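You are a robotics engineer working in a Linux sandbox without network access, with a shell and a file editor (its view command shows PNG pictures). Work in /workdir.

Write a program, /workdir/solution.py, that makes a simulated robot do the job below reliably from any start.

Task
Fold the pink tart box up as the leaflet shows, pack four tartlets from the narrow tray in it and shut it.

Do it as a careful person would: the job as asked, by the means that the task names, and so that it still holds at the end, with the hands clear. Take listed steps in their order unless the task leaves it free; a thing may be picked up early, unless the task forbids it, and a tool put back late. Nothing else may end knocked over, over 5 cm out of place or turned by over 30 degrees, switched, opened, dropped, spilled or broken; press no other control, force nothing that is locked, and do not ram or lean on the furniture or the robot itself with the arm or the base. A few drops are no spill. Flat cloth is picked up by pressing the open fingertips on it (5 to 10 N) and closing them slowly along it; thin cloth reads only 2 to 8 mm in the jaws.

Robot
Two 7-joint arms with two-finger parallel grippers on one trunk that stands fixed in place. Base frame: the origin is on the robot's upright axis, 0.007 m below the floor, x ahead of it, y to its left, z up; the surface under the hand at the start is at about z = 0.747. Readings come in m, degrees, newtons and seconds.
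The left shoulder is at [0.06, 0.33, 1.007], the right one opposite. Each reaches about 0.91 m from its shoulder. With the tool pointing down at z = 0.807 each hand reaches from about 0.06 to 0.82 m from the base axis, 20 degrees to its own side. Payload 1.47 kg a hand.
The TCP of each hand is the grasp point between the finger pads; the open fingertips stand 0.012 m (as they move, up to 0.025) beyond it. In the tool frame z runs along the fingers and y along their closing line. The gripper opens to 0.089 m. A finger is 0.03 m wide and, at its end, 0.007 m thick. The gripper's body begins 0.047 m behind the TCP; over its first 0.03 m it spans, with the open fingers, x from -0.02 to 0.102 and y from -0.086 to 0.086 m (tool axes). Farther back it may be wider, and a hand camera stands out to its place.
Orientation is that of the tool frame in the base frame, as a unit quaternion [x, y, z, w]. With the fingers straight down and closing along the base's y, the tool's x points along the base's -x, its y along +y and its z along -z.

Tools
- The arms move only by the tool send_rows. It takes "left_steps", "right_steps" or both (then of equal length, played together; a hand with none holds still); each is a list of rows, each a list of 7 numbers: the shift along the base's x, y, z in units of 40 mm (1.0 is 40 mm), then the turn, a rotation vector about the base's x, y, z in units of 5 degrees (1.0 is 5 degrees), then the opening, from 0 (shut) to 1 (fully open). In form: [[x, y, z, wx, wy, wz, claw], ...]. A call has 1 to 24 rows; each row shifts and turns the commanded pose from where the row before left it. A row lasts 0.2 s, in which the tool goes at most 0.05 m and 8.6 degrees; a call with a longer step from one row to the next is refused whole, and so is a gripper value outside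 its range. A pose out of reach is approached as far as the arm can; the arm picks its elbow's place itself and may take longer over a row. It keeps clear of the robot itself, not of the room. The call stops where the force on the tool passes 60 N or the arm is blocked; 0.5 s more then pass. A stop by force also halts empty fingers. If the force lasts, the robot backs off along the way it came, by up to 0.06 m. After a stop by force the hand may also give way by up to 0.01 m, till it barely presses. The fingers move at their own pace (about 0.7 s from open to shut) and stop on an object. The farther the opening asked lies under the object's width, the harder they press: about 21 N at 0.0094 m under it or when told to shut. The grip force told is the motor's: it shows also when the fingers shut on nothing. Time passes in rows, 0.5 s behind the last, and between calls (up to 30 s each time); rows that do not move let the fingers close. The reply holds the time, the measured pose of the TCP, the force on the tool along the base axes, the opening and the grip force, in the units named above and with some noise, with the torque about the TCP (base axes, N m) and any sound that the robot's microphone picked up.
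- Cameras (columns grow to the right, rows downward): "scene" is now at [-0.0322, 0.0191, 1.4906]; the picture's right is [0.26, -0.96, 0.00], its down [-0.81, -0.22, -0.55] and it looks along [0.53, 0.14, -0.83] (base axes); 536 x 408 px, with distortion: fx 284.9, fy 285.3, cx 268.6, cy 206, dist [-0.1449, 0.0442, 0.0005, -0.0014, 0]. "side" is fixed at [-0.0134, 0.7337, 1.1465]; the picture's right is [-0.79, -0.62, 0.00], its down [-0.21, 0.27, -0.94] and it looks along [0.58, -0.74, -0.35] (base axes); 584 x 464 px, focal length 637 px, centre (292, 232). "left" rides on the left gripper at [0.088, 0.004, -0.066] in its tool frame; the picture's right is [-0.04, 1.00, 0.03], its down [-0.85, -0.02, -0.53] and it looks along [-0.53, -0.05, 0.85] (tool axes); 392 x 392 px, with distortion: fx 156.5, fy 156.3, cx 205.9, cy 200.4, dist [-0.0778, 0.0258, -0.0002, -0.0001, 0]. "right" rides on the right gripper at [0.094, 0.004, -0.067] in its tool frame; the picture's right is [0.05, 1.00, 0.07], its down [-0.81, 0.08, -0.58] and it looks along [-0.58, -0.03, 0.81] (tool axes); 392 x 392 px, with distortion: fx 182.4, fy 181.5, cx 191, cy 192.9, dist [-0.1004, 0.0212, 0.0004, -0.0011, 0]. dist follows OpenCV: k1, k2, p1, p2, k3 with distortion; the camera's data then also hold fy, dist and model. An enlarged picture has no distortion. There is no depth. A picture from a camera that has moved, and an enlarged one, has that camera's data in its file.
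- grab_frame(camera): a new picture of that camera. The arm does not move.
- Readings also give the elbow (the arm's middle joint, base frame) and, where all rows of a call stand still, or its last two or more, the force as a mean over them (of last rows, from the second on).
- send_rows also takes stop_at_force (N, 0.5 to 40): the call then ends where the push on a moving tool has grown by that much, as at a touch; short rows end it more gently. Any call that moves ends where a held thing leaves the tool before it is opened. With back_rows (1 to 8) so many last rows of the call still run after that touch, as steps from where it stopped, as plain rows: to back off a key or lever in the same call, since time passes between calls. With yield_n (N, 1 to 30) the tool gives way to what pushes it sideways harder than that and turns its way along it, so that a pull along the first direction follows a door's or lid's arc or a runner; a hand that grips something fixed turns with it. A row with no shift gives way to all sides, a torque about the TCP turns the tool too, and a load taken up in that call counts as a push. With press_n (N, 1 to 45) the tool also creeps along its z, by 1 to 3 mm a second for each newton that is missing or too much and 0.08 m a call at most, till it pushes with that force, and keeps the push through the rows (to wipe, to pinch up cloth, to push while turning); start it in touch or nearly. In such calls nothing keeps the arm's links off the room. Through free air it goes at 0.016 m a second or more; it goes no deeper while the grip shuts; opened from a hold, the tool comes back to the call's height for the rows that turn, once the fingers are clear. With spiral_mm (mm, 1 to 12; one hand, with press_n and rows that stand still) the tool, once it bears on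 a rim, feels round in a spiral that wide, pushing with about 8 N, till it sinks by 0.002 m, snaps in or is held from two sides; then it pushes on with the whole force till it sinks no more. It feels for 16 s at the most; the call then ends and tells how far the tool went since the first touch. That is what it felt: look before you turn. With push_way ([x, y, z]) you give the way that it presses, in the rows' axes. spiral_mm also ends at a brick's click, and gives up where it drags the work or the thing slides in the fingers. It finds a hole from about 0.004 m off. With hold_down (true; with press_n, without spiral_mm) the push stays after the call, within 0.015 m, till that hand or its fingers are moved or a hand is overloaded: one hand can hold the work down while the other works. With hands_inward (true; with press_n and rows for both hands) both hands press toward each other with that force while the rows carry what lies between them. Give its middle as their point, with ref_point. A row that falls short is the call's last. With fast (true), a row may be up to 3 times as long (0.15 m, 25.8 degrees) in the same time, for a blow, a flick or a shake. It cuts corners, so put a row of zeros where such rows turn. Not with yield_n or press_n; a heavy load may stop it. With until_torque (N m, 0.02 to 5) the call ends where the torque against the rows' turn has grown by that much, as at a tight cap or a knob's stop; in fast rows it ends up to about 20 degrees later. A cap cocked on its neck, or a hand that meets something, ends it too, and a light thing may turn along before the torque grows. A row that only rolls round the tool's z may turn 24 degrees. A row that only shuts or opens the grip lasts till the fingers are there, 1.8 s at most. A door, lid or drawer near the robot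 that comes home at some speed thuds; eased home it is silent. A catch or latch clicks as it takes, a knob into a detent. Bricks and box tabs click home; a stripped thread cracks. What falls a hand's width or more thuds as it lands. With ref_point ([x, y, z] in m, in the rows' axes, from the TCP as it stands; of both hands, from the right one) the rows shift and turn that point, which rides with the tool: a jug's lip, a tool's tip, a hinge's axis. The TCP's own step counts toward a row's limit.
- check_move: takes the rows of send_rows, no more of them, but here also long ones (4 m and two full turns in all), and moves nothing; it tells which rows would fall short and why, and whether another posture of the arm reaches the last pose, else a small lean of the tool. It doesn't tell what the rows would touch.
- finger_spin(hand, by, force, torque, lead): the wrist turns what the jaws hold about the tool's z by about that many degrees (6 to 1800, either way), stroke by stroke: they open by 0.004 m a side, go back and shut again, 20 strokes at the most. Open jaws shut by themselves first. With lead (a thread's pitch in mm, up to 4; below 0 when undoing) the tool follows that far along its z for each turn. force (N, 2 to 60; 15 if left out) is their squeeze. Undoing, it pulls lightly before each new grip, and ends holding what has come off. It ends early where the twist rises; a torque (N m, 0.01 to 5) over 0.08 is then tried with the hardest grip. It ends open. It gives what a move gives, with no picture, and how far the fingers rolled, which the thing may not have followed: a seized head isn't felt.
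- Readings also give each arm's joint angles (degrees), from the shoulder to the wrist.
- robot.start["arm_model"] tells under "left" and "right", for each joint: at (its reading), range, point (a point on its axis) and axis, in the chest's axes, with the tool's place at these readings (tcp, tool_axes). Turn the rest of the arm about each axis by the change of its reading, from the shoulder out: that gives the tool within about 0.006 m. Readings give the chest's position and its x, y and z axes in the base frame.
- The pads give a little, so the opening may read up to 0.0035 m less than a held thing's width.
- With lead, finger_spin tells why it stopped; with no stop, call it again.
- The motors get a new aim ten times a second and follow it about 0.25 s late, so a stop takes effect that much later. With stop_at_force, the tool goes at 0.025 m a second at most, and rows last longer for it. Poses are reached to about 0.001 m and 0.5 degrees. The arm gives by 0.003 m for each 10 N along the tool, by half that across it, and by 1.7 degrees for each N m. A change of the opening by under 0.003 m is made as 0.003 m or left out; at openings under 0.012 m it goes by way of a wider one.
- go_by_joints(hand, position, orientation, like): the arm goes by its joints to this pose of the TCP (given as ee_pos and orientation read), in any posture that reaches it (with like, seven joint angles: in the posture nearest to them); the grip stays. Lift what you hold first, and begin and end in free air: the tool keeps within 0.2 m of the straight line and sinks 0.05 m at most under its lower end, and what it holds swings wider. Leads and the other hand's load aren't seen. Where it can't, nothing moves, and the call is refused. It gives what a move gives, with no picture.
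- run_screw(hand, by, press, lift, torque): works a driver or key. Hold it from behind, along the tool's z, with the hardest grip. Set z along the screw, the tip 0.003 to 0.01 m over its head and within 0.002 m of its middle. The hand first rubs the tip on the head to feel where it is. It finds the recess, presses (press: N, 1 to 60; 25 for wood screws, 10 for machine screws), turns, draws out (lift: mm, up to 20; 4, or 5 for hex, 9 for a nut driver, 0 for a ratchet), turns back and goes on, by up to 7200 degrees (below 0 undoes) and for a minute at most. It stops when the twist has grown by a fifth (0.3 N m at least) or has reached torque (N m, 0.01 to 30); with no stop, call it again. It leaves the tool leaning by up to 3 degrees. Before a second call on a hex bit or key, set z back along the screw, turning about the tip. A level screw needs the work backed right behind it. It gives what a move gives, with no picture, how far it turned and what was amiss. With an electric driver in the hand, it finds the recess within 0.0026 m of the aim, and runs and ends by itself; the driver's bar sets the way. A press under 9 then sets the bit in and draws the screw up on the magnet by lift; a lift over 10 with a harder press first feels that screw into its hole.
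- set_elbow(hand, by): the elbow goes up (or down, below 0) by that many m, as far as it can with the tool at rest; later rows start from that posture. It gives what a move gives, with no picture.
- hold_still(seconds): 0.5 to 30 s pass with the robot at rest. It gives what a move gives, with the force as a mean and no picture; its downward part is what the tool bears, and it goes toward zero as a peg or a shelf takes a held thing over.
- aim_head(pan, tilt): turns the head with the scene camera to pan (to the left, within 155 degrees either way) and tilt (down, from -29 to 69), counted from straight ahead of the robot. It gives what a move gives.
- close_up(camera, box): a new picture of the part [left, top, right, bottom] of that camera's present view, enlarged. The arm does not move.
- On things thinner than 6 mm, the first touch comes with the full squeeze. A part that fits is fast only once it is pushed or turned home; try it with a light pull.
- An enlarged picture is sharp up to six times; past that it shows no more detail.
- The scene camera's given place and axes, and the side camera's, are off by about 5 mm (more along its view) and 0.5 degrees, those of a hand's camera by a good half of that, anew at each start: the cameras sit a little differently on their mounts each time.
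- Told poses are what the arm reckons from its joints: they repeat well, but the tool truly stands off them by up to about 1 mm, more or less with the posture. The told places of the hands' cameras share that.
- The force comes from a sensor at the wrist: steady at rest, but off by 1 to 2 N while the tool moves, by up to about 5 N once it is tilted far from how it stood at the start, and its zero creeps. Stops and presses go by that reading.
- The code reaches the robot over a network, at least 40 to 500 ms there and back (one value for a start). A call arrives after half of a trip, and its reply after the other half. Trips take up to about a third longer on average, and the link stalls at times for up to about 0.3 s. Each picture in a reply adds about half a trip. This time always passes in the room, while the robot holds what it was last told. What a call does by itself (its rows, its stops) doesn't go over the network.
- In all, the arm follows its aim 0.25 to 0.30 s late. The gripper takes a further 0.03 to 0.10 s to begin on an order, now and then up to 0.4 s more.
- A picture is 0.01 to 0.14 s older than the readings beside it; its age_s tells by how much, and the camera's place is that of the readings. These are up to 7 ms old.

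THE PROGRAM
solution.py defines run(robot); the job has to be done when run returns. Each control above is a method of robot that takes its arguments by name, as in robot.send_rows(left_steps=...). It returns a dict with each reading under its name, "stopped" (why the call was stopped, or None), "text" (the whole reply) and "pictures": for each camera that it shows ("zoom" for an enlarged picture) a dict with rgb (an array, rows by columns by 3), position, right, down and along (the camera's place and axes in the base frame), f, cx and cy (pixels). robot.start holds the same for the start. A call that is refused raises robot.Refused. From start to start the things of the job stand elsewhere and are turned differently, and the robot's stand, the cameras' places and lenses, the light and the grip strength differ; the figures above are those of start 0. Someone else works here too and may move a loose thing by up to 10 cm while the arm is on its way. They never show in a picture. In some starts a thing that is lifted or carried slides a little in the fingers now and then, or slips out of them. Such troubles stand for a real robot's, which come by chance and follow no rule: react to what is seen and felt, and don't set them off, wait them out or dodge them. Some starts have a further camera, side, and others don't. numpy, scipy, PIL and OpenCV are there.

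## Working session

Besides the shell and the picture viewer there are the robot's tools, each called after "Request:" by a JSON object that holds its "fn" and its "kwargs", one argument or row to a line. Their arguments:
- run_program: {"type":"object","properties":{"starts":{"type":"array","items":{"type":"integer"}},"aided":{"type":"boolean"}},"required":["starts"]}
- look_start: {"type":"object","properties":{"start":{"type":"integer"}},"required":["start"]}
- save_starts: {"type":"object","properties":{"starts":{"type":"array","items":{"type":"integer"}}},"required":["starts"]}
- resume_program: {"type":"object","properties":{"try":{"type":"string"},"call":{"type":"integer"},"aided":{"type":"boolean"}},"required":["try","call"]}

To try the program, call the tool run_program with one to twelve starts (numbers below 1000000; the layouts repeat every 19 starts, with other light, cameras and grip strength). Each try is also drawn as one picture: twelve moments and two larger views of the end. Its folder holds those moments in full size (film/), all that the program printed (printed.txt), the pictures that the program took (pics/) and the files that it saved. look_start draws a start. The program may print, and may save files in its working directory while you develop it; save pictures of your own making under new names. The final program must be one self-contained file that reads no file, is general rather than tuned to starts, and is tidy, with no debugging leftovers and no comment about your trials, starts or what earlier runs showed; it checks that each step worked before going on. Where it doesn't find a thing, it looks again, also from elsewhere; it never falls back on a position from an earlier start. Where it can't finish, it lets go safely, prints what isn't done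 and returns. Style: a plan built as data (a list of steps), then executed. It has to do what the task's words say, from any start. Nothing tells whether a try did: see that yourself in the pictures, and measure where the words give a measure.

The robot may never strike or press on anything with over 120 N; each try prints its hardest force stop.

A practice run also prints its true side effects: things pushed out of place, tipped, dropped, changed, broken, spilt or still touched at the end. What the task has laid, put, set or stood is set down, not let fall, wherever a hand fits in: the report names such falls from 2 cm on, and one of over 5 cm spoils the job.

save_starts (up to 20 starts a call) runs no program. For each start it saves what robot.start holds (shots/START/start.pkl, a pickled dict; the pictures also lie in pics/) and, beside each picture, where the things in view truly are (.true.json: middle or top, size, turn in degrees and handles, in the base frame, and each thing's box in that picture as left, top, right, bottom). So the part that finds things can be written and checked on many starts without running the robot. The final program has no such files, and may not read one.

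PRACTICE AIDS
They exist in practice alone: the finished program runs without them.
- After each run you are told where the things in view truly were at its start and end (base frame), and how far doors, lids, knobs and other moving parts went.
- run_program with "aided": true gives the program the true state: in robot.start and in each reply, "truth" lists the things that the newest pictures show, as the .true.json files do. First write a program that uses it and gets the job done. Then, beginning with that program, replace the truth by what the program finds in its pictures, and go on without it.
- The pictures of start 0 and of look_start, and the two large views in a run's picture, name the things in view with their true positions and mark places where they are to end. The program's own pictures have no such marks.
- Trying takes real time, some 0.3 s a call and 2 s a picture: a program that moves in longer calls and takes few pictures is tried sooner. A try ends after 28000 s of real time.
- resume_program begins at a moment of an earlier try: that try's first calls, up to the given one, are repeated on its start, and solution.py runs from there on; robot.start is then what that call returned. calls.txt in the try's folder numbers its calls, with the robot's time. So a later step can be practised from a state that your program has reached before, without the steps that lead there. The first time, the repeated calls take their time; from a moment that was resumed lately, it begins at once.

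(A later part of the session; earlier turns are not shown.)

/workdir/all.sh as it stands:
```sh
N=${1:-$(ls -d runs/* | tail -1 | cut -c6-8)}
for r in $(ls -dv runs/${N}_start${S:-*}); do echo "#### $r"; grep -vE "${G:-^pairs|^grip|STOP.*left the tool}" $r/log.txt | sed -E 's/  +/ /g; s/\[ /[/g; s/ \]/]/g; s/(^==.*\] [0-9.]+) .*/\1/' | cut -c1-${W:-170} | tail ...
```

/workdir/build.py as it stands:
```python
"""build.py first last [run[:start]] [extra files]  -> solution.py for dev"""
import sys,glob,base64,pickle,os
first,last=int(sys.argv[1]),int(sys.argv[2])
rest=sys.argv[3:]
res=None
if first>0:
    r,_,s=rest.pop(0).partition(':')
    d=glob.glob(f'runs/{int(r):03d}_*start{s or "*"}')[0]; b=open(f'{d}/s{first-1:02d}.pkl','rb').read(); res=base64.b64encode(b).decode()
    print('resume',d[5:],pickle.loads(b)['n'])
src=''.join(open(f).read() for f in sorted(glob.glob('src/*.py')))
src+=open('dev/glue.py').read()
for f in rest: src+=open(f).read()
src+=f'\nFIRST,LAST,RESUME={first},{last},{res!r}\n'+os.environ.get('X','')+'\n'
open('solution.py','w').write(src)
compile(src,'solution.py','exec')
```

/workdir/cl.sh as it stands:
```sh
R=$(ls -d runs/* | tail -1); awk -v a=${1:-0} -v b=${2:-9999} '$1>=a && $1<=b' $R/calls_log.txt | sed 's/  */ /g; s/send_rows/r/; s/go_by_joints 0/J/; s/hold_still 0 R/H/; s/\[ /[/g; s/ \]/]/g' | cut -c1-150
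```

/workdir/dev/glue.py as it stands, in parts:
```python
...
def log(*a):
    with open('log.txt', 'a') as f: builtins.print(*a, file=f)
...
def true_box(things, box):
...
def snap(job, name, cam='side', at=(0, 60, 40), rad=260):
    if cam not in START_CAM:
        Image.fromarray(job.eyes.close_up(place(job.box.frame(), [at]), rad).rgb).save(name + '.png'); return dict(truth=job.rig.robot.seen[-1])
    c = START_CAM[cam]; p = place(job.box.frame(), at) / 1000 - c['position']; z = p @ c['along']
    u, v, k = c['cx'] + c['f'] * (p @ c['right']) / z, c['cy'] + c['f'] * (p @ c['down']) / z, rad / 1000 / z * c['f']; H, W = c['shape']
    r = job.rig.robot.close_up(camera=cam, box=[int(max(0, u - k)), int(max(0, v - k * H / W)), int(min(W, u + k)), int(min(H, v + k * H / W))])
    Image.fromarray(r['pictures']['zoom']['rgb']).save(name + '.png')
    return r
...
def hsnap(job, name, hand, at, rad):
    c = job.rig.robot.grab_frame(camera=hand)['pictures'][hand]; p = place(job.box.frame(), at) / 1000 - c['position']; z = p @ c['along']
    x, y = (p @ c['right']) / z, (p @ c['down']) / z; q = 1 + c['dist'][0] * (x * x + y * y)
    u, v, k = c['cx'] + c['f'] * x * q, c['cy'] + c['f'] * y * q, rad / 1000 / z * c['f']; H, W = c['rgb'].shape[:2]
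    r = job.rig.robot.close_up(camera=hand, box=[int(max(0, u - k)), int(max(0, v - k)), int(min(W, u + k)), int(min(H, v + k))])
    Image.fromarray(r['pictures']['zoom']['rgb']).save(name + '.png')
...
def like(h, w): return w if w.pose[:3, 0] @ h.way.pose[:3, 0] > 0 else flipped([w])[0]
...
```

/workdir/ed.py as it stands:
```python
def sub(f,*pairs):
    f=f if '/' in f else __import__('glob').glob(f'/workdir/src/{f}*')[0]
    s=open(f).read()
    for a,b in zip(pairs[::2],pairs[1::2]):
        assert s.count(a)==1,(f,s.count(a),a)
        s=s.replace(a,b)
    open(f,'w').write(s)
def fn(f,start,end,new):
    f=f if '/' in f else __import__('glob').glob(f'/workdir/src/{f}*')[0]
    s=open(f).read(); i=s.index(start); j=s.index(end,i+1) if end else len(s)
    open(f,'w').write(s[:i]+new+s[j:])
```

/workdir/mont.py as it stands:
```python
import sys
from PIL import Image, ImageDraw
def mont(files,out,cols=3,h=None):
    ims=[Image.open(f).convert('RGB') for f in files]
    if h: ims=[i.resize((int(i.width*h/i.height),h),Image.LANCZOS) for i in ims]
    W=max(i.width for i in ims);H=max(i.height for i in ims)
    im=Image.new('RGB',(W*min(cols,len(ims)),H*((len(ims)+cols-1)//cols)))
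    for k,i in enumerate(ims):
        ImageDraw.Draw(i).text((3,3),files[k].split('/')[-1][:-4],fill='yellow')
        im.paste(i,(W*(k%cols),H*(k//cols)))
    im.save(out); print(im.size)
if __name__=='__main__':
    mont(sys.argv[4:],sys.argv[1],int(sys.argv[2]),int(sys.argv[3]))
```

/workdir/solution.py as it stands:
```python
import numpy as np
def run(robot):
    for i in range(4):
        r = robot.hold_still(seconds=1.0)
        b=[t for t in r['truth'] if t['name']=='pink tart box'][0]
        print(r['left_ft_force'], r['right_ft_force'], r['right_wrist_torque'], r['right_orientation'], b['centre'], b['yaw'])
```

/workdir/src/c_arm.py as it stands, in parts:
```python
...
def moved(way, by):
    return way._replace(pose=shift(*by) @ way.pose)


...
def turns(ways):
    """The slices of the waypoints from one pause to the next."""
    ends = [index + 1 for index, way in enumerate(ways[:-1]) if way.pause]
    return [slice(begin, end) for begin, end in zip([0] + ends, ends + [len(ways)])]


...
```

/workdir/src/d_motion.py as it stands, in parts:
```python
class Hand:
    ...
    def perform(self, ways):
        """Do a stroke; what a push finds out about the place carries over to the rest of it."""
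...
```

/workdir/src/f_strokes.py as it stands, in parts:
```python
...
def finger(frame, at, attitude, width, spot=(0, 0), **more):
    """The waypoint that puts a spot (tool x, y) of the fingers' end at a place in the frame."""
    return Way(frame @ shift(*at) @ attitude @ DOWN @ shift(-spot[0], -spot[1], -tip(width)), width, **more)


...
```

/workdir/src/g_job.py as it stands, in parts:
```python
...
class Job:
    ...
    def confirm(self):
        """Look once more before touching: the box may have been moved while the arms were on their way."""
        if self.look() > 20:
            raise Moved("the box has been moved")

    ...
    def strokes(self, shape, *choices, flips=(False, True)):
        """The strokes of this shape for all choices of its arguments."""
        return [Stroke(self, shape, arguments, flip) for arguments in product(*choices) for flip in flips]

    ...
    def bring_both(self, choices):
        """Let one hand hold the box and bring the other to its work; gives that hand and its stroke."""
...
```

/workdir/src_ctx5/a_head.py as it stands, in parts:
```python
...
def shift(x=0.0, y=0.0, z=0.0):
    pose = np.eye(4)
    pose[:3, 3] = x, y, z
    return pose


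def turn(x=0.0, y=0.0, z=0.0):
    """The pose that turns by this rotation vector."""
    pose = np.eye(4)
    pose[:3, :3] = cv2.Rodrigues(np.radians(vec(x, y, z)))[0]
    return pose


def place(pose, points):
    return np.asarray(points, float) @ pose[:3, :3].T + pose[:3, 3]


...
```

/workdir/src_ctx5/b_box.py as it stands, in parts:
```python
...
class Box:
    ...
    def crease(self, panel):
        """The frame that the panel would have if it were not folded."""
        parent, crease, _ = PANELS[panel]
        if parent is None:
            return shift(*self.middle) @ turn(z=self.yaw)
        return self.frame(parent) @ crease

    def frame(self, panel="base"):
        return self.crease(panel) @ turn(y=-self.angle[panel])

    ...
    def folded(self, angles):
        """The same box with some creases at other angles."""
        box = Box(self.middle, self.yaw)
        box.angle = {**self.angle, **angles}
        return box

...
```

```bash
cd /workdir && bash cl.sh 277 295; cat > dev/x.py <<'EOF'
def extra(job):
    rig=job.rig; l,r=rig.hands
    hand,stroke=job.bring_both([(l,job.strokes(roll_over),job.strokes(seat_tabs,(20,28),(-25,-45)))]); job.confirm()
    W,H=([w[p] for p in turns(w)] for w in (stroke(),job.hold()))
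    def s(t):
        b=true_box(rig.reply['truth'],job.box.folded({})); F=b.frame()
        log(t,rig.robot.n,*[x for h in (l,r) for x in (place(np.linalg.inv(F)@h.pose,(0,0,tip(h.width))).round(1),(F[:3,:3].T@h.force).round())],f'w{l.width:.1f}',[b.angle[k] for k in FRONT],b.tilt)
    l.perform(W[0]); s('rolled')
    r.go(H[1][:-1])
    for dz in (9,6,3,0): r.go([moved(H[1][-1],dz*UP)]); s('press')
    hsnap(job,'f0','right',(0,-87,30),70); snap(job,'g0','side',(20,-87,40),90)
    l.go([W[1][0]]*2); s('shut')
    for dz in (-2,-4,-6): r.go([moved(H[1][-1],dz*UP)]); s('press')
    hsnap(job,'f1','right',(0,-87,30),70)
EOF
X="CHEAT=True;TRIES=1" python3 build.py 9 8 65:12 dev/x.py
```

```text
277 r 24 L 7.5 [541.9 -93.2 783.4] [0.6 -0.4 0.6] 26.8 [498.9 -196.4 757.3] [-0.1 1.1 2.9] 89.2
278 r 2 R 1.2 [541.5 -93.1 783.6] [2. -0.3 1.] 26.8 [497.7 -196.5 756.6] [-2.8 1.8 33.6] 90.0
279 r 15 L 5.9 [540.8 -82.7 781.6] [0.6 -2.1 0.6] 10.0 [497.8 -196.2 756.4] [-2.3 1.1 32.3] 90.0
280 r 13 R 1.2 [541.4 -82.3 781.] [0.3 0.3 0.6] 8.4 [498.9 -196.5 824.4] [-0.3 0.9 0.1] 88.8
281 r 1 L 1.0 [541.3 -82.3 781.8] [0.3 0.3 0.9] 8.9 [499. -196.5 824.5] [-0.1 0.7 0.2] 88.8
282 r 11 R 2.9 [541.4 -82.1 781.6] [0.6 0.7 0.9] 8.4 [428.7 -95.6 819.7] [-1.2 0.7 14.4] 0.0
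283 r 1 R 1.1 [541.4 -82.1 782.] [0.6 1.2 0.2] 8.4 [429. -95.4 818.3] [-3.6 -0.9 20.5] 0.0
284 r 1 R 1.0 [541.4 -82.1 782.4] [1. 1.5 0.8] 8.4 [430.1 -95.2 818.4] [-5.4 -1.2 27.9] 0.0
285 r 1 R 0.9 [541.3 -82. 782.4] [1.2 1.4 1.] 8.4 [431.3 -94.4 818.] [-5.6 -1.9 33.2] 0.0
286 r 1 R 1.0 [541.2 -81.8 782.4] [1.6 2. 1.] 8.4 [432.3 -94.3 818.1] [-7.5 -2.8 41.] 0.0
287 r 1 R 1.0 [541.2 -81.8 782.4] [1.7 2.2 1.] 8.4 [433.3 -93.9 817.8] [-8.2 -3.4 47.7] 0.0
288 r 1 R 1.0 [541.4 -81.6 782.5] [1.9 2.3 1.] 8.9 [435. -92.9 817.5] [-9. -4.7 54.7] 0.0
289 r 2 L 1.4 [541.3 -81.5 782.5] [3.2 1. 0.6] 8.4 [435. -93. 817.5] [-8.9 -4.9 54.6] 0.0
290 H 1.7 [541.3 -81.4 782.5] [3.1 1.2 0.6] 8.4 [435.1 -93. 817.5] [-8.8 -5. 54.5] 0.0
291 r 7 L 3.2 [541.6 -82.2 847.2] [0.3 0.1 1.] 30.4 [435.7 -92.5 817.6] [-6.9 -2.9 53.2] 0.0
resume 065_start12 258
```

Request:
{"fn": "resume_program", "kwargs": {
  "try": "065_start12",
  "call": 258,
  "aided": true
}}

```text
start 12: the program ran to its end; ended at 445 s after 39 calls; force stops 0; side effects: party box front is still touched; party box roll is still touched; party box inner is still touched; picture: runs/069_start12/film.png
truly, at the start (base frame, m): pink tart box middle [0.527, -0.195, 0.74], turned -175.0 degrees; tartlet middle [0.478, 0.125, 0.755], turned -68.0 degrees; pink tart box inside top [0.527, -0.197, 0.741], turned -175.0 degrees; tartlet middle [0.616, 0.15, 0.755], turned 0.0 degrees; tartlet middle [0.533, 0.156, 0.755], turned -179.0 degrees; tartlet middle [0.711, 0.155, 0.755], turned -173.0 degrees; pink tart box front wall middle [0.517, -0.079, 0.74], turned to -0.0 degrees (shut 90.0, open 0.0); pink tart box right front ear middle [0.405, -0.089, 0.74], turned to -0.0 degrees (shut 90.0,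 open 0.0); pink tart box wall top middle [0.514, -0.05, 0.74], turned to -0.0 degrees (shut 90.0, open 0.0); pink tart box right side middle [0.414, -0.205, 0.74], turned to -0.0 degrees (shut 90.0, open 0.0); pink tart box inner wall middle [0.512, -0.021, 0.74], turned to -0.0 degrees (shut 90.0, open 0.0); pump barrel middle [0.498, 0.242, 0.765], turned -75.0 degrees; pink tart box left front ear middle [0.629, -0.07, 0.74], turned to -0.0 degrees (shut 90.0, open 0.0); pink tart box left side middle [0.64, -0.186, 0.74], turned to -0.0 degrees (shut 90.0, open 0.0); pink tart box back wall middle [0.537, -0.312, 0.74], turned to -0.0 degrees (shut 90.0, open 0.0); pink tart box right back ear middle [0.424, -0.321, 0.74], turned to 0.0 degrees (shut 90.0, open 0.0)
truly, at the end (base frame, m): pink tart box middle [0.501, -0.17, 0.741], turned -178.0 degrees; tartlet middle [0.478, 0.125, 0.755], turned -68.0 degrees; pink tart box inside top [0.501, -0.172, 0.742], turned -178.0 degrees; tartlet middle [0.616, 0.15, 0.755], turned 0.0 degrees; tartlet middle [0.533, 0.156, 0.755], turned -179.0 degrees; tartlet middle [0.711, 0.155, 0.755], turned -173.0 degrees; pink tart box left front ear middle [0.556, -0.081, 0.768], turned to 89.6 degrees (shut 90.0, open 0.0); pink tart box wall top middle [0.499, -0.083, 0.795], turned to 76.0 degrees (shut 90.0, open 0.0); pink tart box inner wall middle [0.499, -0.085, 0.769], turned to 104.4 degrees (shut 90.0, open 0.0); pink tart box front wall middle [0.499, -0.081, 0.767], turned to 89.7 degrees (shut 90.0, open 0.0); pink tart box right front ear middle [0.441, -0.084, 0.768], turned to 89.6 degrees (shut 90.0, open 0.0); pink tart box right side middle [0.414, -0.173, 0.768], turned to 88.8 degrees (shut 90.0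, open 0.0); pink tart box left side middle [0.587, -0.168, 0.768], turned to 88.8 degrees (shut 90.0, open 0.0); pink tart box right back ear middle [0.445, -0.261, 0.768], turned to 85.8 degrees (shut 90.0, open 0.0); pink tart box left back ear middle [0.561, -0.259, 0.768], turned to 84.1 degrees (shut 90.0, open 0.0); pink tart box back wall middle [0.504, -0.287, 0.741], turned to -0.6 degrees (shut 90.0, open 0.0)
truly, parts that move: pink tart box front wall turns from 90 (shut) to 0 (open) degrees: -0 at the start, -0 to 90.4 on the way, 89.7 at the end; pink tart box right front ear turns from 90 (shut) to 0 (open) degrees: -0 at the start, -0 to 90 on the way, 89.6 at the end; pink tart box wall top turns from 90 (shut) to 0 (open) degrees: -0 at the start, -0 to 76 on the way, 76 at the end; pink tart box right side turns from 90 (shut) to 0 (open) degrees: -0 at the start, -0 to 88.8 on the way, 88.8 at the end; pink tart box inner wall turns from 90 (shut) to 0 (open) degrees: -0 at the start, -0 to 129.8 on the way, 104.4 at the end; pink tart box left front ear turns from 90 (shut) to 0 (open) degrees: -0 at the start, -0 to 90 on the way, 89.6 at the end; pink tart box left side turns from 90 (shut) to 0 (open) degrees: -0 at the start, -0 to 88.8 on the way, 88.8 at the end; pink tart box back wall turns from 90 (shut) to 0 (open) degrees: -0 at the start, -0.6 to 0.3 on the way, -0.6 at the end
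```

```bash
cd /workdir && W=300 bash all.sh; python3 mont.py v/m.png 3 330 runs/069_start12/{f0,f1,g0}.png
```

```text
#### runs/069_start12

(1.4,32.0)48.1/7.4/38.7 look 276 0.69 [0.6 1.8 0.6 -0.4] fs=86/80
rolled 281 [-43. -87.8 18.] [0. 2. 2.] [4.1 19. 4.9] [1. 0. 31.] w8.4 [90.4, 52.8, 125.1] 0
press 285 [-45.5 -86.3 17.] [-1. -0. 0.] [62.5 -85.6 57.6] [0. -1. 2.] w8.9 [90.3, 51.1, 124.5] 0
press 286 [-45.3 -86.4 16.9] [-1. -0. -0.] [62.4 -85.6 57.6] [0. 0. 6.] w8.9 [90.3, 51.1, 124.4] 0
press 287 [-45.4 -86.4 17.4] [-1. -1. -0.] [62.2 -86.3 57.2] [2. 1. 12.] w8.9 [90.2, 53.9, 121.7] 0
press 288 [-44.6 -86.6 17.6] [-2. -1. 0.] [62. -85.7 55.9] [2. 1. 14.] w8.9 [89.6, 72.5, 104.5] 0
shut 292 [-43.9 -87.6 17.7] [-1. -2. 1.] [62.2 -85.4 55.8] [1. 2. 15.] w6.5 [89.8, 73.3, 107.0] 0
press 293 [-43.9 -87.4 17.6] [-2. -2. 1.] [62.3 -85.4 55.7] [3. 2. 18.] w6.5 [89.8, 73.8, 106.5] 0
press 294 [-43.8 -87.6 17.3] [-3. -2. 1.] [62.2 -85.6 55.3] [5. 3. 22.] w6.5 [89.7, 74.4, 106.0] 0
press 295 [-44.3 -87.7 17.] [-2. -3. 1.] [62.2 -85.6 55.2] [5. 3. 26.] w6.5 [89.7, 75.2, 105.1] 0
(1245, 330)
```

View /workdir/v/m.png

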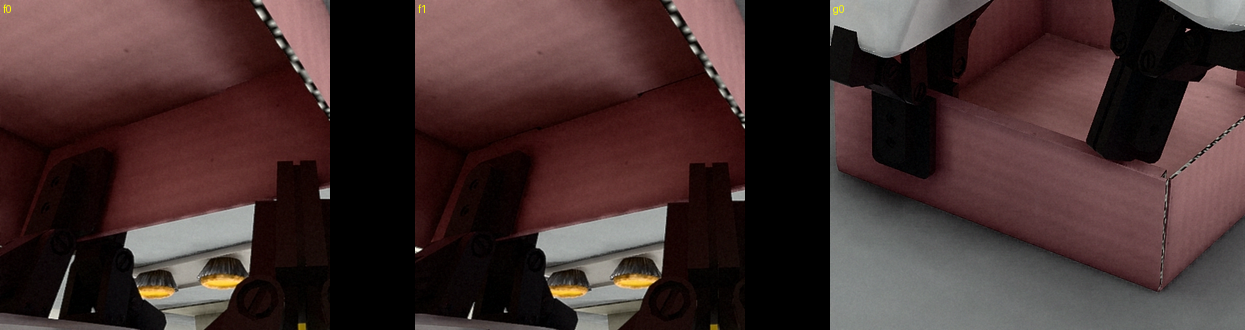

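```bash
cd /workdir && python3 - <<'EOF'
from ed import *
fn('dev/x.py', "    for dz in (9,6,3,0)", None, '''    r.go([moved(H[1][-1],3*UP)]); s('press')
    l.go([W[1][0]]*2); s('shut')
    for dz in range(0,-22,-3):
        r.go([moved(H[1][-1],dz*UP)]); s('press')
        if 'click' in rig.heard: break
    for lean in (-2,-4,2,4,6):
        if 'click' in rig.heard: break
        l.go([like(l,Way(finger(job.box.crease('front wall'),(0.8,-45,55),turn(y=lean)@shift(z=-38),6,(0,3)).pose,0))]*2); s(f'lean{lean}')
''')
EOF
X="CHEAT=True;TRIES=1" python3 build.py 9 8 65:12 dev/x.py
```

```text
resume 065_start12 258
```

Request:
{"fn": "resume_program", "kwargs": {
  "try": "065_start12",
  "call": 258,
  "aided": true
}}

```text
start 12: the program ran to its end; ended at 431 s after 28 calls; force stops 0; side effects: party box front is still touched; party box roll is still touched; party box inner is still touched; picture: runs/070_start12/film.png
truly, at the start (base frame, m): pink tart box middle [0.527, -0.195, 0.74], turned -175.0 degrees; tartlet middle [0.478, 0.125, 0.755], turned -68.0 degrees; pink tart box inside top [0.527, -0.197, 0.741], turned -175.0 degrees; tartlet middle [0.616, 0.15, 0.755], turned 0.0 degrees; tartlet middle [0.533, 0.156, 0.755], turned -179.0 degrees; tartlet middle [0.711, 0.155, 0.755], turned -173.0 degrees; pink tart box front wall middle [0.517, -0.079, 0.74], turned to -0.0 degrees (shut 90.0, open 0.0); pink tart box right front ear middle [0.405, -0.089, 0.74], turned to -0.0 degrees (shut 90.0, open 0.0); pink tart box wall top middle [0.514, -0.05, 0.74], turned to -0.0 degrees (shut 90.0, open 0.0); pink tart box right side middle [0.414, -0.205, 0.74], turned to -0.0 degrees (shut 90.0, open 0.0); pink tart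 box inner wall middle [0.512, -0.021, 0.74], turned to -0.0 degrees (shut 90.0, open 0.0); pump barrel middle [0.498, 0.242, 0.765], turned -75.0 degrees; pink tart box left front ear middle [0.629, -0.07, 0.74], turned to -0.0 degrees (shut 90.0, open 0.0); pink tart box left side middle [0.64, -0.186, 0.74], turned to -0.0 degrees (shut 90.0, open 0.0); pink tart box back wall middle [0.537, -0.312, 0.74], turned to -0.0 degrees (shut 90.0, open 0.0); pink tart box right back ear middle [0.424, -0.321, 0.74], turned to 0.0 degrees (shut 90.0, open 0.0)
truly, at the end (base frame, m): pink tart box middle [0.504, -0.169, 0.741], turned -178.0 degrees; tartlet middle [0.478, 0.125, 0.755], turned -68.0 degrees; pink tart box inside top [0.504, -0.17, 0.742], turned -178.0 degrees; tartlet middle [0.616, 0.15, 0.755], turned 0.0 degrees; tartlet middle [0.533, 0.156, 0.755], turned -179.0 degrees; tartlet middle [0.711, 0.155, 0.755], turned -173.0 degrees; pink tart box left front ear middle [0.558, -0.08, 0.767], turned to 89.6 degrees (shut 90.0, open 0.0); pink tart box wall top middle [0.501, -0.082, 0.794], turned to 92.6 degrees (shut 90.0, open 0.0); pink tart box inner wall middle [0.501, -0.084, 0.767], turned to 87.9 degrees (shut 90.0, open 0.0); pink tart box front wall middle [0.501, -0.079, 0.767], turned to 89.6 degrees (shut 90.0, open 0.0); pink tart box right front ear middle [0.444, -0.084, 0.767], turned to 89.6 degrees (shut 90.0, open 0.0); pink tart box right side middle [0.417, -0.172, 0.768], turned to 89.4 degrees (shut 90.0, open 0.0); pink tart box left side middle [0.59, -0.166, 0.768], turned to 89.4 degrees (shut 90.0, open 0.0); pink tart box right back ear middle [0.449, -0.26, 0.768], turned to 85.8 degrees (shut 90.0, open 0.0); pink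 tart box left back ear middle [0.564, -0.257, 0.768], turned to 84.0 degrees (shut 90.0, open 0.0); pink tart box back wall middle [0.508, -0.286, 0.741], turned to -0.5 degrees (shut 90.0, open 0.0)
truly, parts that move: pink tart box front wall turns from 90 (shut) to 0 (open) degrees: -0 at the start, -0 to 90.5 on the way, 89.6 at the end; pink tart box right front ear turns from 90 (shut) to 0 (open) degrees: -0 at the start, -0 to 90.9 on the way, 89.6 at the end; pink tart box wall top turns from 90 (shut) to 0 (open) degrees: -0 at the start, -0 to 92.6 on the way, 92.6 at the end; pink tart box right side turns from 90 (shut) to 0 (open) degrees: -0 at the start, -0 to 89.4 on the way, 89.4 at the end; pink tart box inner wall turns from 90 (shut) to 0 (open) degrees: -0 at the start, -0 to 126.1 on the way, 87.9 at the end; pink tart box left front ear turns from 90 (shut) to 0 (open) degrees: -0 at the start, -0 to 90.9 on the way, 89.6 at the end; pink tart box left side turns from 90 (shut) to 0 (open) degrees: -0 at the start, -0 to 89.4 on the way, 89.4 at the end; pink tart box back wall turns from 90 (shut) to 0 (open) degrees: -0 at the start, -1 to -0 on the way, -0.5 at the end
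```

```bash
cd /workdir && W=300 bash all.sh
```

```text
#### runs/070_start12

(1.6,32.4)48.2/7.4/38.7 look 275 0.69 [0.7 1.7 0.6 -0.3] fs=86/80
rolled 277 [-44.6 -87.2 18.4] [0. 2. 0.] [2.7 19.5 5.3] [2. -1. 30.] w10.0 [90.4, 49.6, 126.1] 0
press 279 [-46.5 -86.2 17.8] [-2. -1. 1.] [62.7 -87.2 57.7] [3. 0. 13.] w8.4 [90.2, 54.7, 121.2] 0
shut 280 [-45.7 -87.4 17.3] [-2. -2. 1.] [62.7 -86.8 57.1] [3. 1. 12.] w6.5 [90.3, 57.5, 122.2] 0
press 281 [-45.8 -87.5 17.] [-3. -2. 1.] [62.5 -86.9 56.8] [4. 1. 17.] w6.5 [90.3, 57.6, 122.1] 0
press 282 [-45.7 -87.5 17.2] [-4. -1. 1.] [62.5 -87.4 56.7] [6. 2. 24.] w6.5 [90.3, 58.0, 121.7] 0
press 283 [-45.8 -87.2 17.1] [-5. -1. 1.] [62.8 -87. 56.6] [9. 3. 30.] w6.5 [90.3, 58.6, 121.2] 0
press 284 [-45.9 -87.3 16.8] [-6. -2. 1.] [62.7 -87.1 56.3] [10. 3. 36.] w6.5 [90.3, 59.3, 120.5] 1
press 285 [-45.7 -87.6 17.] [-8. -2. 1.] [62.7 -87. 56.4] [12. 3. 41.] w6.5 [90.2, 60.4, 119.5] 0
 ! 286 heard: click, click
press 286 [-45.3 -87.7 17.3] [-8. -2. 1.] [63. -86.1 54.2] [12. 5. 43.] w6.5 [89.6, 92.6, 87.9] 0
```

```bash
cd /workdir && ls && wc -l src/*.py
```

```text
all.sh
build.py
cl.sh
dev
ed.py
last.sh
mont.py
pics
runs
shots
solution.py
src
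src_ctx5
start0
tr.py
v
   77 src/a_head.py
  104 src/b_box.py
  126 src/c_arm.py
  267 src/d_motion.py
  188 src/e1_view.py
  132 src/e2_eyes.py
  235 src/f_strokes.py
  360 src/g_job.py
   59 src/h_plan.py
 1548 total
```

```bash
cd /workdir && cat src/a_head.py src/b_box.py src/c_arm.py
```

```text
"""Fold the pink tart box, pack four tartlets in it and shut it.

Lengths are in mm, angles in degrees, forces in N; poses are 4 x 4 matrices.
"""
import re
from collections import namedtuple
from itertools import product

import cv2
import numpy as np
from scipy.spatial.transform import Rotation


class Trouble(Exception):
    """A step did not go as it should."""


class NoWay(Trouble):
    """The arms cannot get there."""


class Moved(Trouble):
    """A thing is no longer where the motion was planned for."""


class Slipped(Trouble):
    """What the fingers held or led has left them."""


# ---------------------------------------------------------------- geometry

def vec(*values):
    return np.array(values, float)


def unit(v):
    return np.asarray(v, float) / np.linalg.norm(v, axis=-1, keepdims=True)


def shift(x=0.0, y=0.0, z=0.0):
    pose = np.eye(4)
    pose[:3, 3] = x, y, z
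    return pose


def turn(x=0.0, y=0.0, z=0.0):
    """The pose that turns by this rotation vector."""
    pose = np.eye(4)
    pose[:3, :3] = cv2.Rodrigues(np.radians(vec(x, y, z)))[0]
    return pose


def place(pose, points):
    return np.asarray(points, float) @ pose[:3, :3].T + pose[:3, 3]


def between(a, b):
    """The shift and the rotation vector that lead from pose a to pose b."""
    turned = Rotation.from_matrix(b[..., :3, :3] @ np.swapaxes(a[..., :3, :3], -1, -2))
    return b[..., :3, 3] - a[..., :3, 3], turned.as_rotvec(degrees=True)


def sin(angle):
    return np.sin(np.radians(angle))


def cos(angle):
    return np.cos(np.radians(angle))


def heading(v):
    return np.degrees(np.arctan2(v[1], v[0]))


UP = vec(0, 0, 1)


# ---------------------------------------------------------------- the box

CARD = 1.6
HALF_X, HALF_Y, WALL, LID = 86.0, 89.5, 54.8, 171.2

# A panel's frame lies on its crease: x runs outward over the panel, y along the crease,
# z out of its inner face. The base has x toward the robot and y toward the lid.
Panel = namedtuple("Panel", "parent crease outline")


def _panel(parent, x, y, facing, outline, mirror=1):
    return Panel(parent, shift(x, y) @ turn(z=facing),
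                 np.array([(u, mirror * v, 0.0) for u, v in outline[::mirror]]))


def _taper(length, root, end=None):
    end = end or root
    return [(0, -root), (length, -end), (length, end), (0, root)]


_EAR = [(0, 2.3), (59.3, 2.3), (59.3, 42.5), (39.3, 52.8), (0, 52.8)]
_WING = [(0, 4.7), (9.5, 6.7), (19.5, 12.7), (29, 23.2), (38.5, 38.2), (47.5, 56.7),
         (47.5, 149.7), (0, 167.7)]
PANELS = {
    "base": _panel(None, 0, 0, 0, [(-HALF_X, -HALF_Y), (HALF_X, -HALF_Y),
                                   (HALF_X, HALF_Y), (-HALF_X, HALF_Y)]),
    "near side": _panel("base", HALF_X, 0, 0, _taper(54, 87.7)),
    "far side": _panel("base", -HALF_X, 0, 180, _taper(54, 87.7)),
    "near front ear": _panel("near side", 0, -87.7, -90, _EAR),
    "near back ear": _panel("near side", 0, 87.7, 90, _EAR, -1),
    "far front ear": _panel("far side", 0, 87.7, 90, _EAR, -1),
    "far back ear": _panel("far side", 0, -87.7, -90, _EAR),
    "front wall": _panel("base", 0, -HALF_Y, -90, _taper(WALL, 87)),
    "wall top": _panel("front wall", WALL, 0, 0, _taper(4.5, 84)),
    "inner wall": _panel("wall top", 4.5, 0, 0, _taper(52, 84, 81)),
    "back wall": _panel("base", 0, HALF_Y, 90, _taper(WALL, 86)),
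    "lid": _panel("back wall", WALL, 0, 0, _taper(LID, 82.5)),
    "near wing": _panel("lid", 0, -82.5, -90, _WING),
    "far wing": _panel("lid", 0, 82.5, 90, _WING, -1),
    "flap": _panel("lid", LID, 0, 0, _taper(48, 78.5, 66.7)),
}
CREASES = list(PANELS)[1:]


def length(panel):
    return PANELS[panel].outline[:, 0].max()


class Box:
    """Where the box lies (the middle of the base's card) and how far each crease is folded."""

    def __init__(self, middle, yaw):
        self.middle, self.yaw = np.array(middle, float), yaw
        self.angle = dict.fromkeys(PANELS, 0.0)

    def crease(self, panel):
        """The frame that the panel would have if it were not folded."""
        parent, crease, _ = PANELS[panel]
        if parent is None:
            return shift(*self.middle) @ turn(z=self.yaw)
        return self.frame(parent) @ crease

    def frame(self, panel="base"):
        return self.crease(panel) @ turn(y=-self.angle[panel])

    def frames(self):
        frames = {"base": self.frame()}
        for panel, (parent, crease, _) in list(PANELS.items())[1:]:
            frames[panel] = frames[parent] @ crease @ turn(y=-self.angle[panel])
        return np.array(list(frames.values()))

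    def outline(self, panel):
        return place(self.frame(panel), PANELS[panel].outline)

    def folded(self, angles):
        """The same box with some creases at other angles."""
        box = Box(self.middle, self.yaw)
        box.angle = {**self.angle, **angles}
        return box

    def changed(self, by):
        """The box after a change of its middle, its yaw and the angles of all creases."""
        box = self.folded({panel: self.angle[panel] + more for panel, more in zip(CREASES, by[4:])})
        box.middle, box.yaw = self.middle + by[:3], self.yaw + by[3]
        return box

    def distance(self, other):
        return np.linalg.norm(self.outline("base") - other.outline("base"), axis=1).max()

    def laid_open(self):
        return self.folded(dict.fromkeys(("front wall", "wall top", "back wall", "lid"), 0.0))

    def raised_points(self):
        """Points all over the card that stands up from the table."""
        points = []
        for panel in PANELS:
            corners = self.outline(panel)
            for a, b in zip(corners, np.roll(corners, 1, axis=0)):
                points.extend(np.linspace(a, b, int(np.linalg.norm(a - b) / 15) + 1, endpoint=False))
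        points.extend(place(self.frame("lid"), list(product((30, 70, 110, 145), (-45, 0, 45), [0]))))
        points = np.array(points)
        return points[points[:, 2] > self.middle[2] + 8]


# ---------------------------------------------------------------- the arms

OPEN = 88.7
PAD = 15.0      # half the width of a finger
THICK = 6.0     # a finger's thickness at its end

FAST, SLOW, SINK, CREEP = 45.0, 15.0, 11.0, 5.0     # mm per row
TABLE = 747.0   # roughly; it is measured before a hand goes down

# A waypoint: the tool's pose, the opening of the jaws and the pace that leads there. Once there,
# the hand may feel for a Push, may wait, must then bear at least the given load, and may pause
# while the other hand takes its turn.
Way = namedtuple("Way", "pose width pace push wait load pause", defaults=(FAST, None, 0.0, 0.0, False))

# The force to push with, how far it may be off, how far the hand may creep on to find it,
# and whether it also gives way sideways.
Push = namedtuple("Push", "force slack travel ease", defaults=(False,))

# Fingers down, closing along x.
DOWN = np.array([[0, 1, 0, 0], [1, 0, 0, 0], [0, 0, -1, 0], [0, 0, 0, 1]], float)


def tip(width):
    """How far the fingertips stand beyond the TCP."""
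    return np.interp(width, [0, 20, 49, 70, OPEN], [24.8, 25.2, 23.2, 19.0, 12.0])


def moved(way, by):
    return way._replace(pose=shift(*by) @ way.pose)


def flipped(ways):
    """The same waypoints with the hand's camera on the other side."""
    return [way._replace(pose=way.pose @ turn(z=180)) for way in ways]


def turns(ways):
    """The slices of the waypoints from one pause to the next."""
    ends = [index + 1 for index, way in enumerate(ways[:-1]) if way.pause]
    return [slice(begin, end) for begin, end in zip([0] + ends, ends + [len(ways)])]


def hand_at(way):
    balls = hand_balls(way.width)
    return np.column_stack([place(way.pose, balls[:, :3]), balls[:, 3]])


def hand_balls(width):
    """Balls (x, y, z, radius) that cover the hand; the last four cover the fingers."""
    knuckle, end = np.interp(width, [0, 45, OPEN], [34, 57, 68]), tip(width)
    balls = [(0, 0, z, 47) for z in (-262, -225, -185, -148)]
    balls += [(89, 0, -80, 27), (55, 0, -100, 20), (-38, 0, -99, 26), (0, 0, -68, 24)]
    for y, z, radius in ((20, -105, 37), (30, -68, 24), (knuckle, end - 60 - width / 11, 19),
                         (width / 2 + 10, end - 42, 16), (width / 2 + 4, end - 14, 14)):
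        balls += [(0, y, z, radius), (0, -y, z, radius)]
    return np.array(balls, float)


def gap(balls, others):
    """The least distance between two sets of balls."""
    a, b = balls[..., :3], others[..., :3]
    square = ((a * a).sum(-1)[..., :, None] + (b * b).sum(-1)[..., None, :]
              - 2 * a @ np.swapaxes(b, -1, -2))
    apart = np.sqrt(np.maximum(square, 0)) - balls[..., :, None, 3] - others[..., None, :, 3]
    return apart.min(axis=(-1, -2), initial=1e3)


class Arm:
    """Kinematics of one arm, for many postures at once."""

    def __init__(self, model, chest):
        self.zero = np.array(model["at"], float)
        self.points = 1000 * (np.array(model["point"]) + chest)
        self.axes = unit(model["axis"])
        self.cross = np.cross(np.eye(3), self.axes[:, None, :])
        self.tool = shift(*1000 * (np.array(model["tcp"]) + chest))
        self.tool[:3, :3] = Rotation.from_matrix(np.array(model["tool_axes"]).T).as_matrix()
        # Elbow and wrist stay short of folding onto the arm itself.
        self.low, self.high = np.array(model["range"], float).T
        self.low[[3, 5]] = 18, -70
        self.high[[3, 5]] = 168, 150

    def forward(self, joints):
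        """The tool's pose, and a point on each joint's axis and its direction."""
        link = np.tile(np.eye(4), (len(joints), 1, 1))
        points, axes = [], []
        for point, axis, cross, by in zip(self.points, self.axes, self.cross, (joints - self.zero).T):
            points.append(link[:, :3, :3] @ point + link[:, :3, 3])
            axes.append(link[:, :3, :3] @ axis)
            step = np.tile(np.eye(4), (len(joints), 1, 1))
            step[:, :3, :3] += sin(by)[:, None, None] * cross + (1 - cos(by))[:, None, None] * (cross @ cross)
            step[:, :3, 3] = point - step[:, :3, :3] @ point
            link = link @ step
        return link @ self.tool, np.stack(points, 1), np.stack(axes, 1)

    def solve(self, joints, goal, rounds):
        """Reach the goal with the least joint motion; gives the joints and how far they miss."""
        for left in range(rounds, -1, -1):
            tool, points, axes = self.forward(joints)
            by, about = between(tool, goal)
            miss = np.hstack([by / 200, np.radians(about)])
            size = np.linalg.norm(miss, axis=1, keepdims=True)
            if not left or size.max() < 1e-3:
                return joints, 200 * size[:, 0]
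            rates = np.concatenate([np.cross(axes, tool[:, None, :3, 3] - points) / 200, axes], 2)
            pull = np.linalg.solve(np.swapaxes(rates, 1, 2) @ rates + 1e-3 * np.eye(6),
                                   (miss / np.maximum(1, size / 0.25))[..., None])
            joints = joints + np.degrees(rates @ pull)[..., 0]

    def slack(self, joints):
        return np.minimum(joints - self.low, self.high - joints).min(axis=-1)

    def balls(self, joints, width):
        """Balls that cover the arm and its hand."""
        tool, points, axes = self.forward(joints)
        shoulder, upper, elbow, wrist = (points[:, i] for i in (1, 2, 3, 5))
        parts = [(shoulder - 160 * UP, 75), (shoulder, 90), ((shoulder + upper) / 2, 70),
                 (upper, 70), (elbow, 90), (wrist, 62)]
        forearm = axes[:, 4] * np.sign((self.points[3] - self.points[5]) @ self.axes[4])
        parts += [(wrist + back * forearm, 68) for back in (60, 130, 200, 265)]
        arm = np.stack([np.column_stack([at, np.full(len(at), radius)]) for at, radius in parts], 1)
        hand = np.tile(hand_balls(width), (len(joints), 1, 1))
        hand[..., :3] = hand[..., :3] @ np.swapaxes(tool[:, :3, :3], 1, 2) + tool[:, None, :3, 3]
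        return np.concatenate([arm, hand], 1)
```

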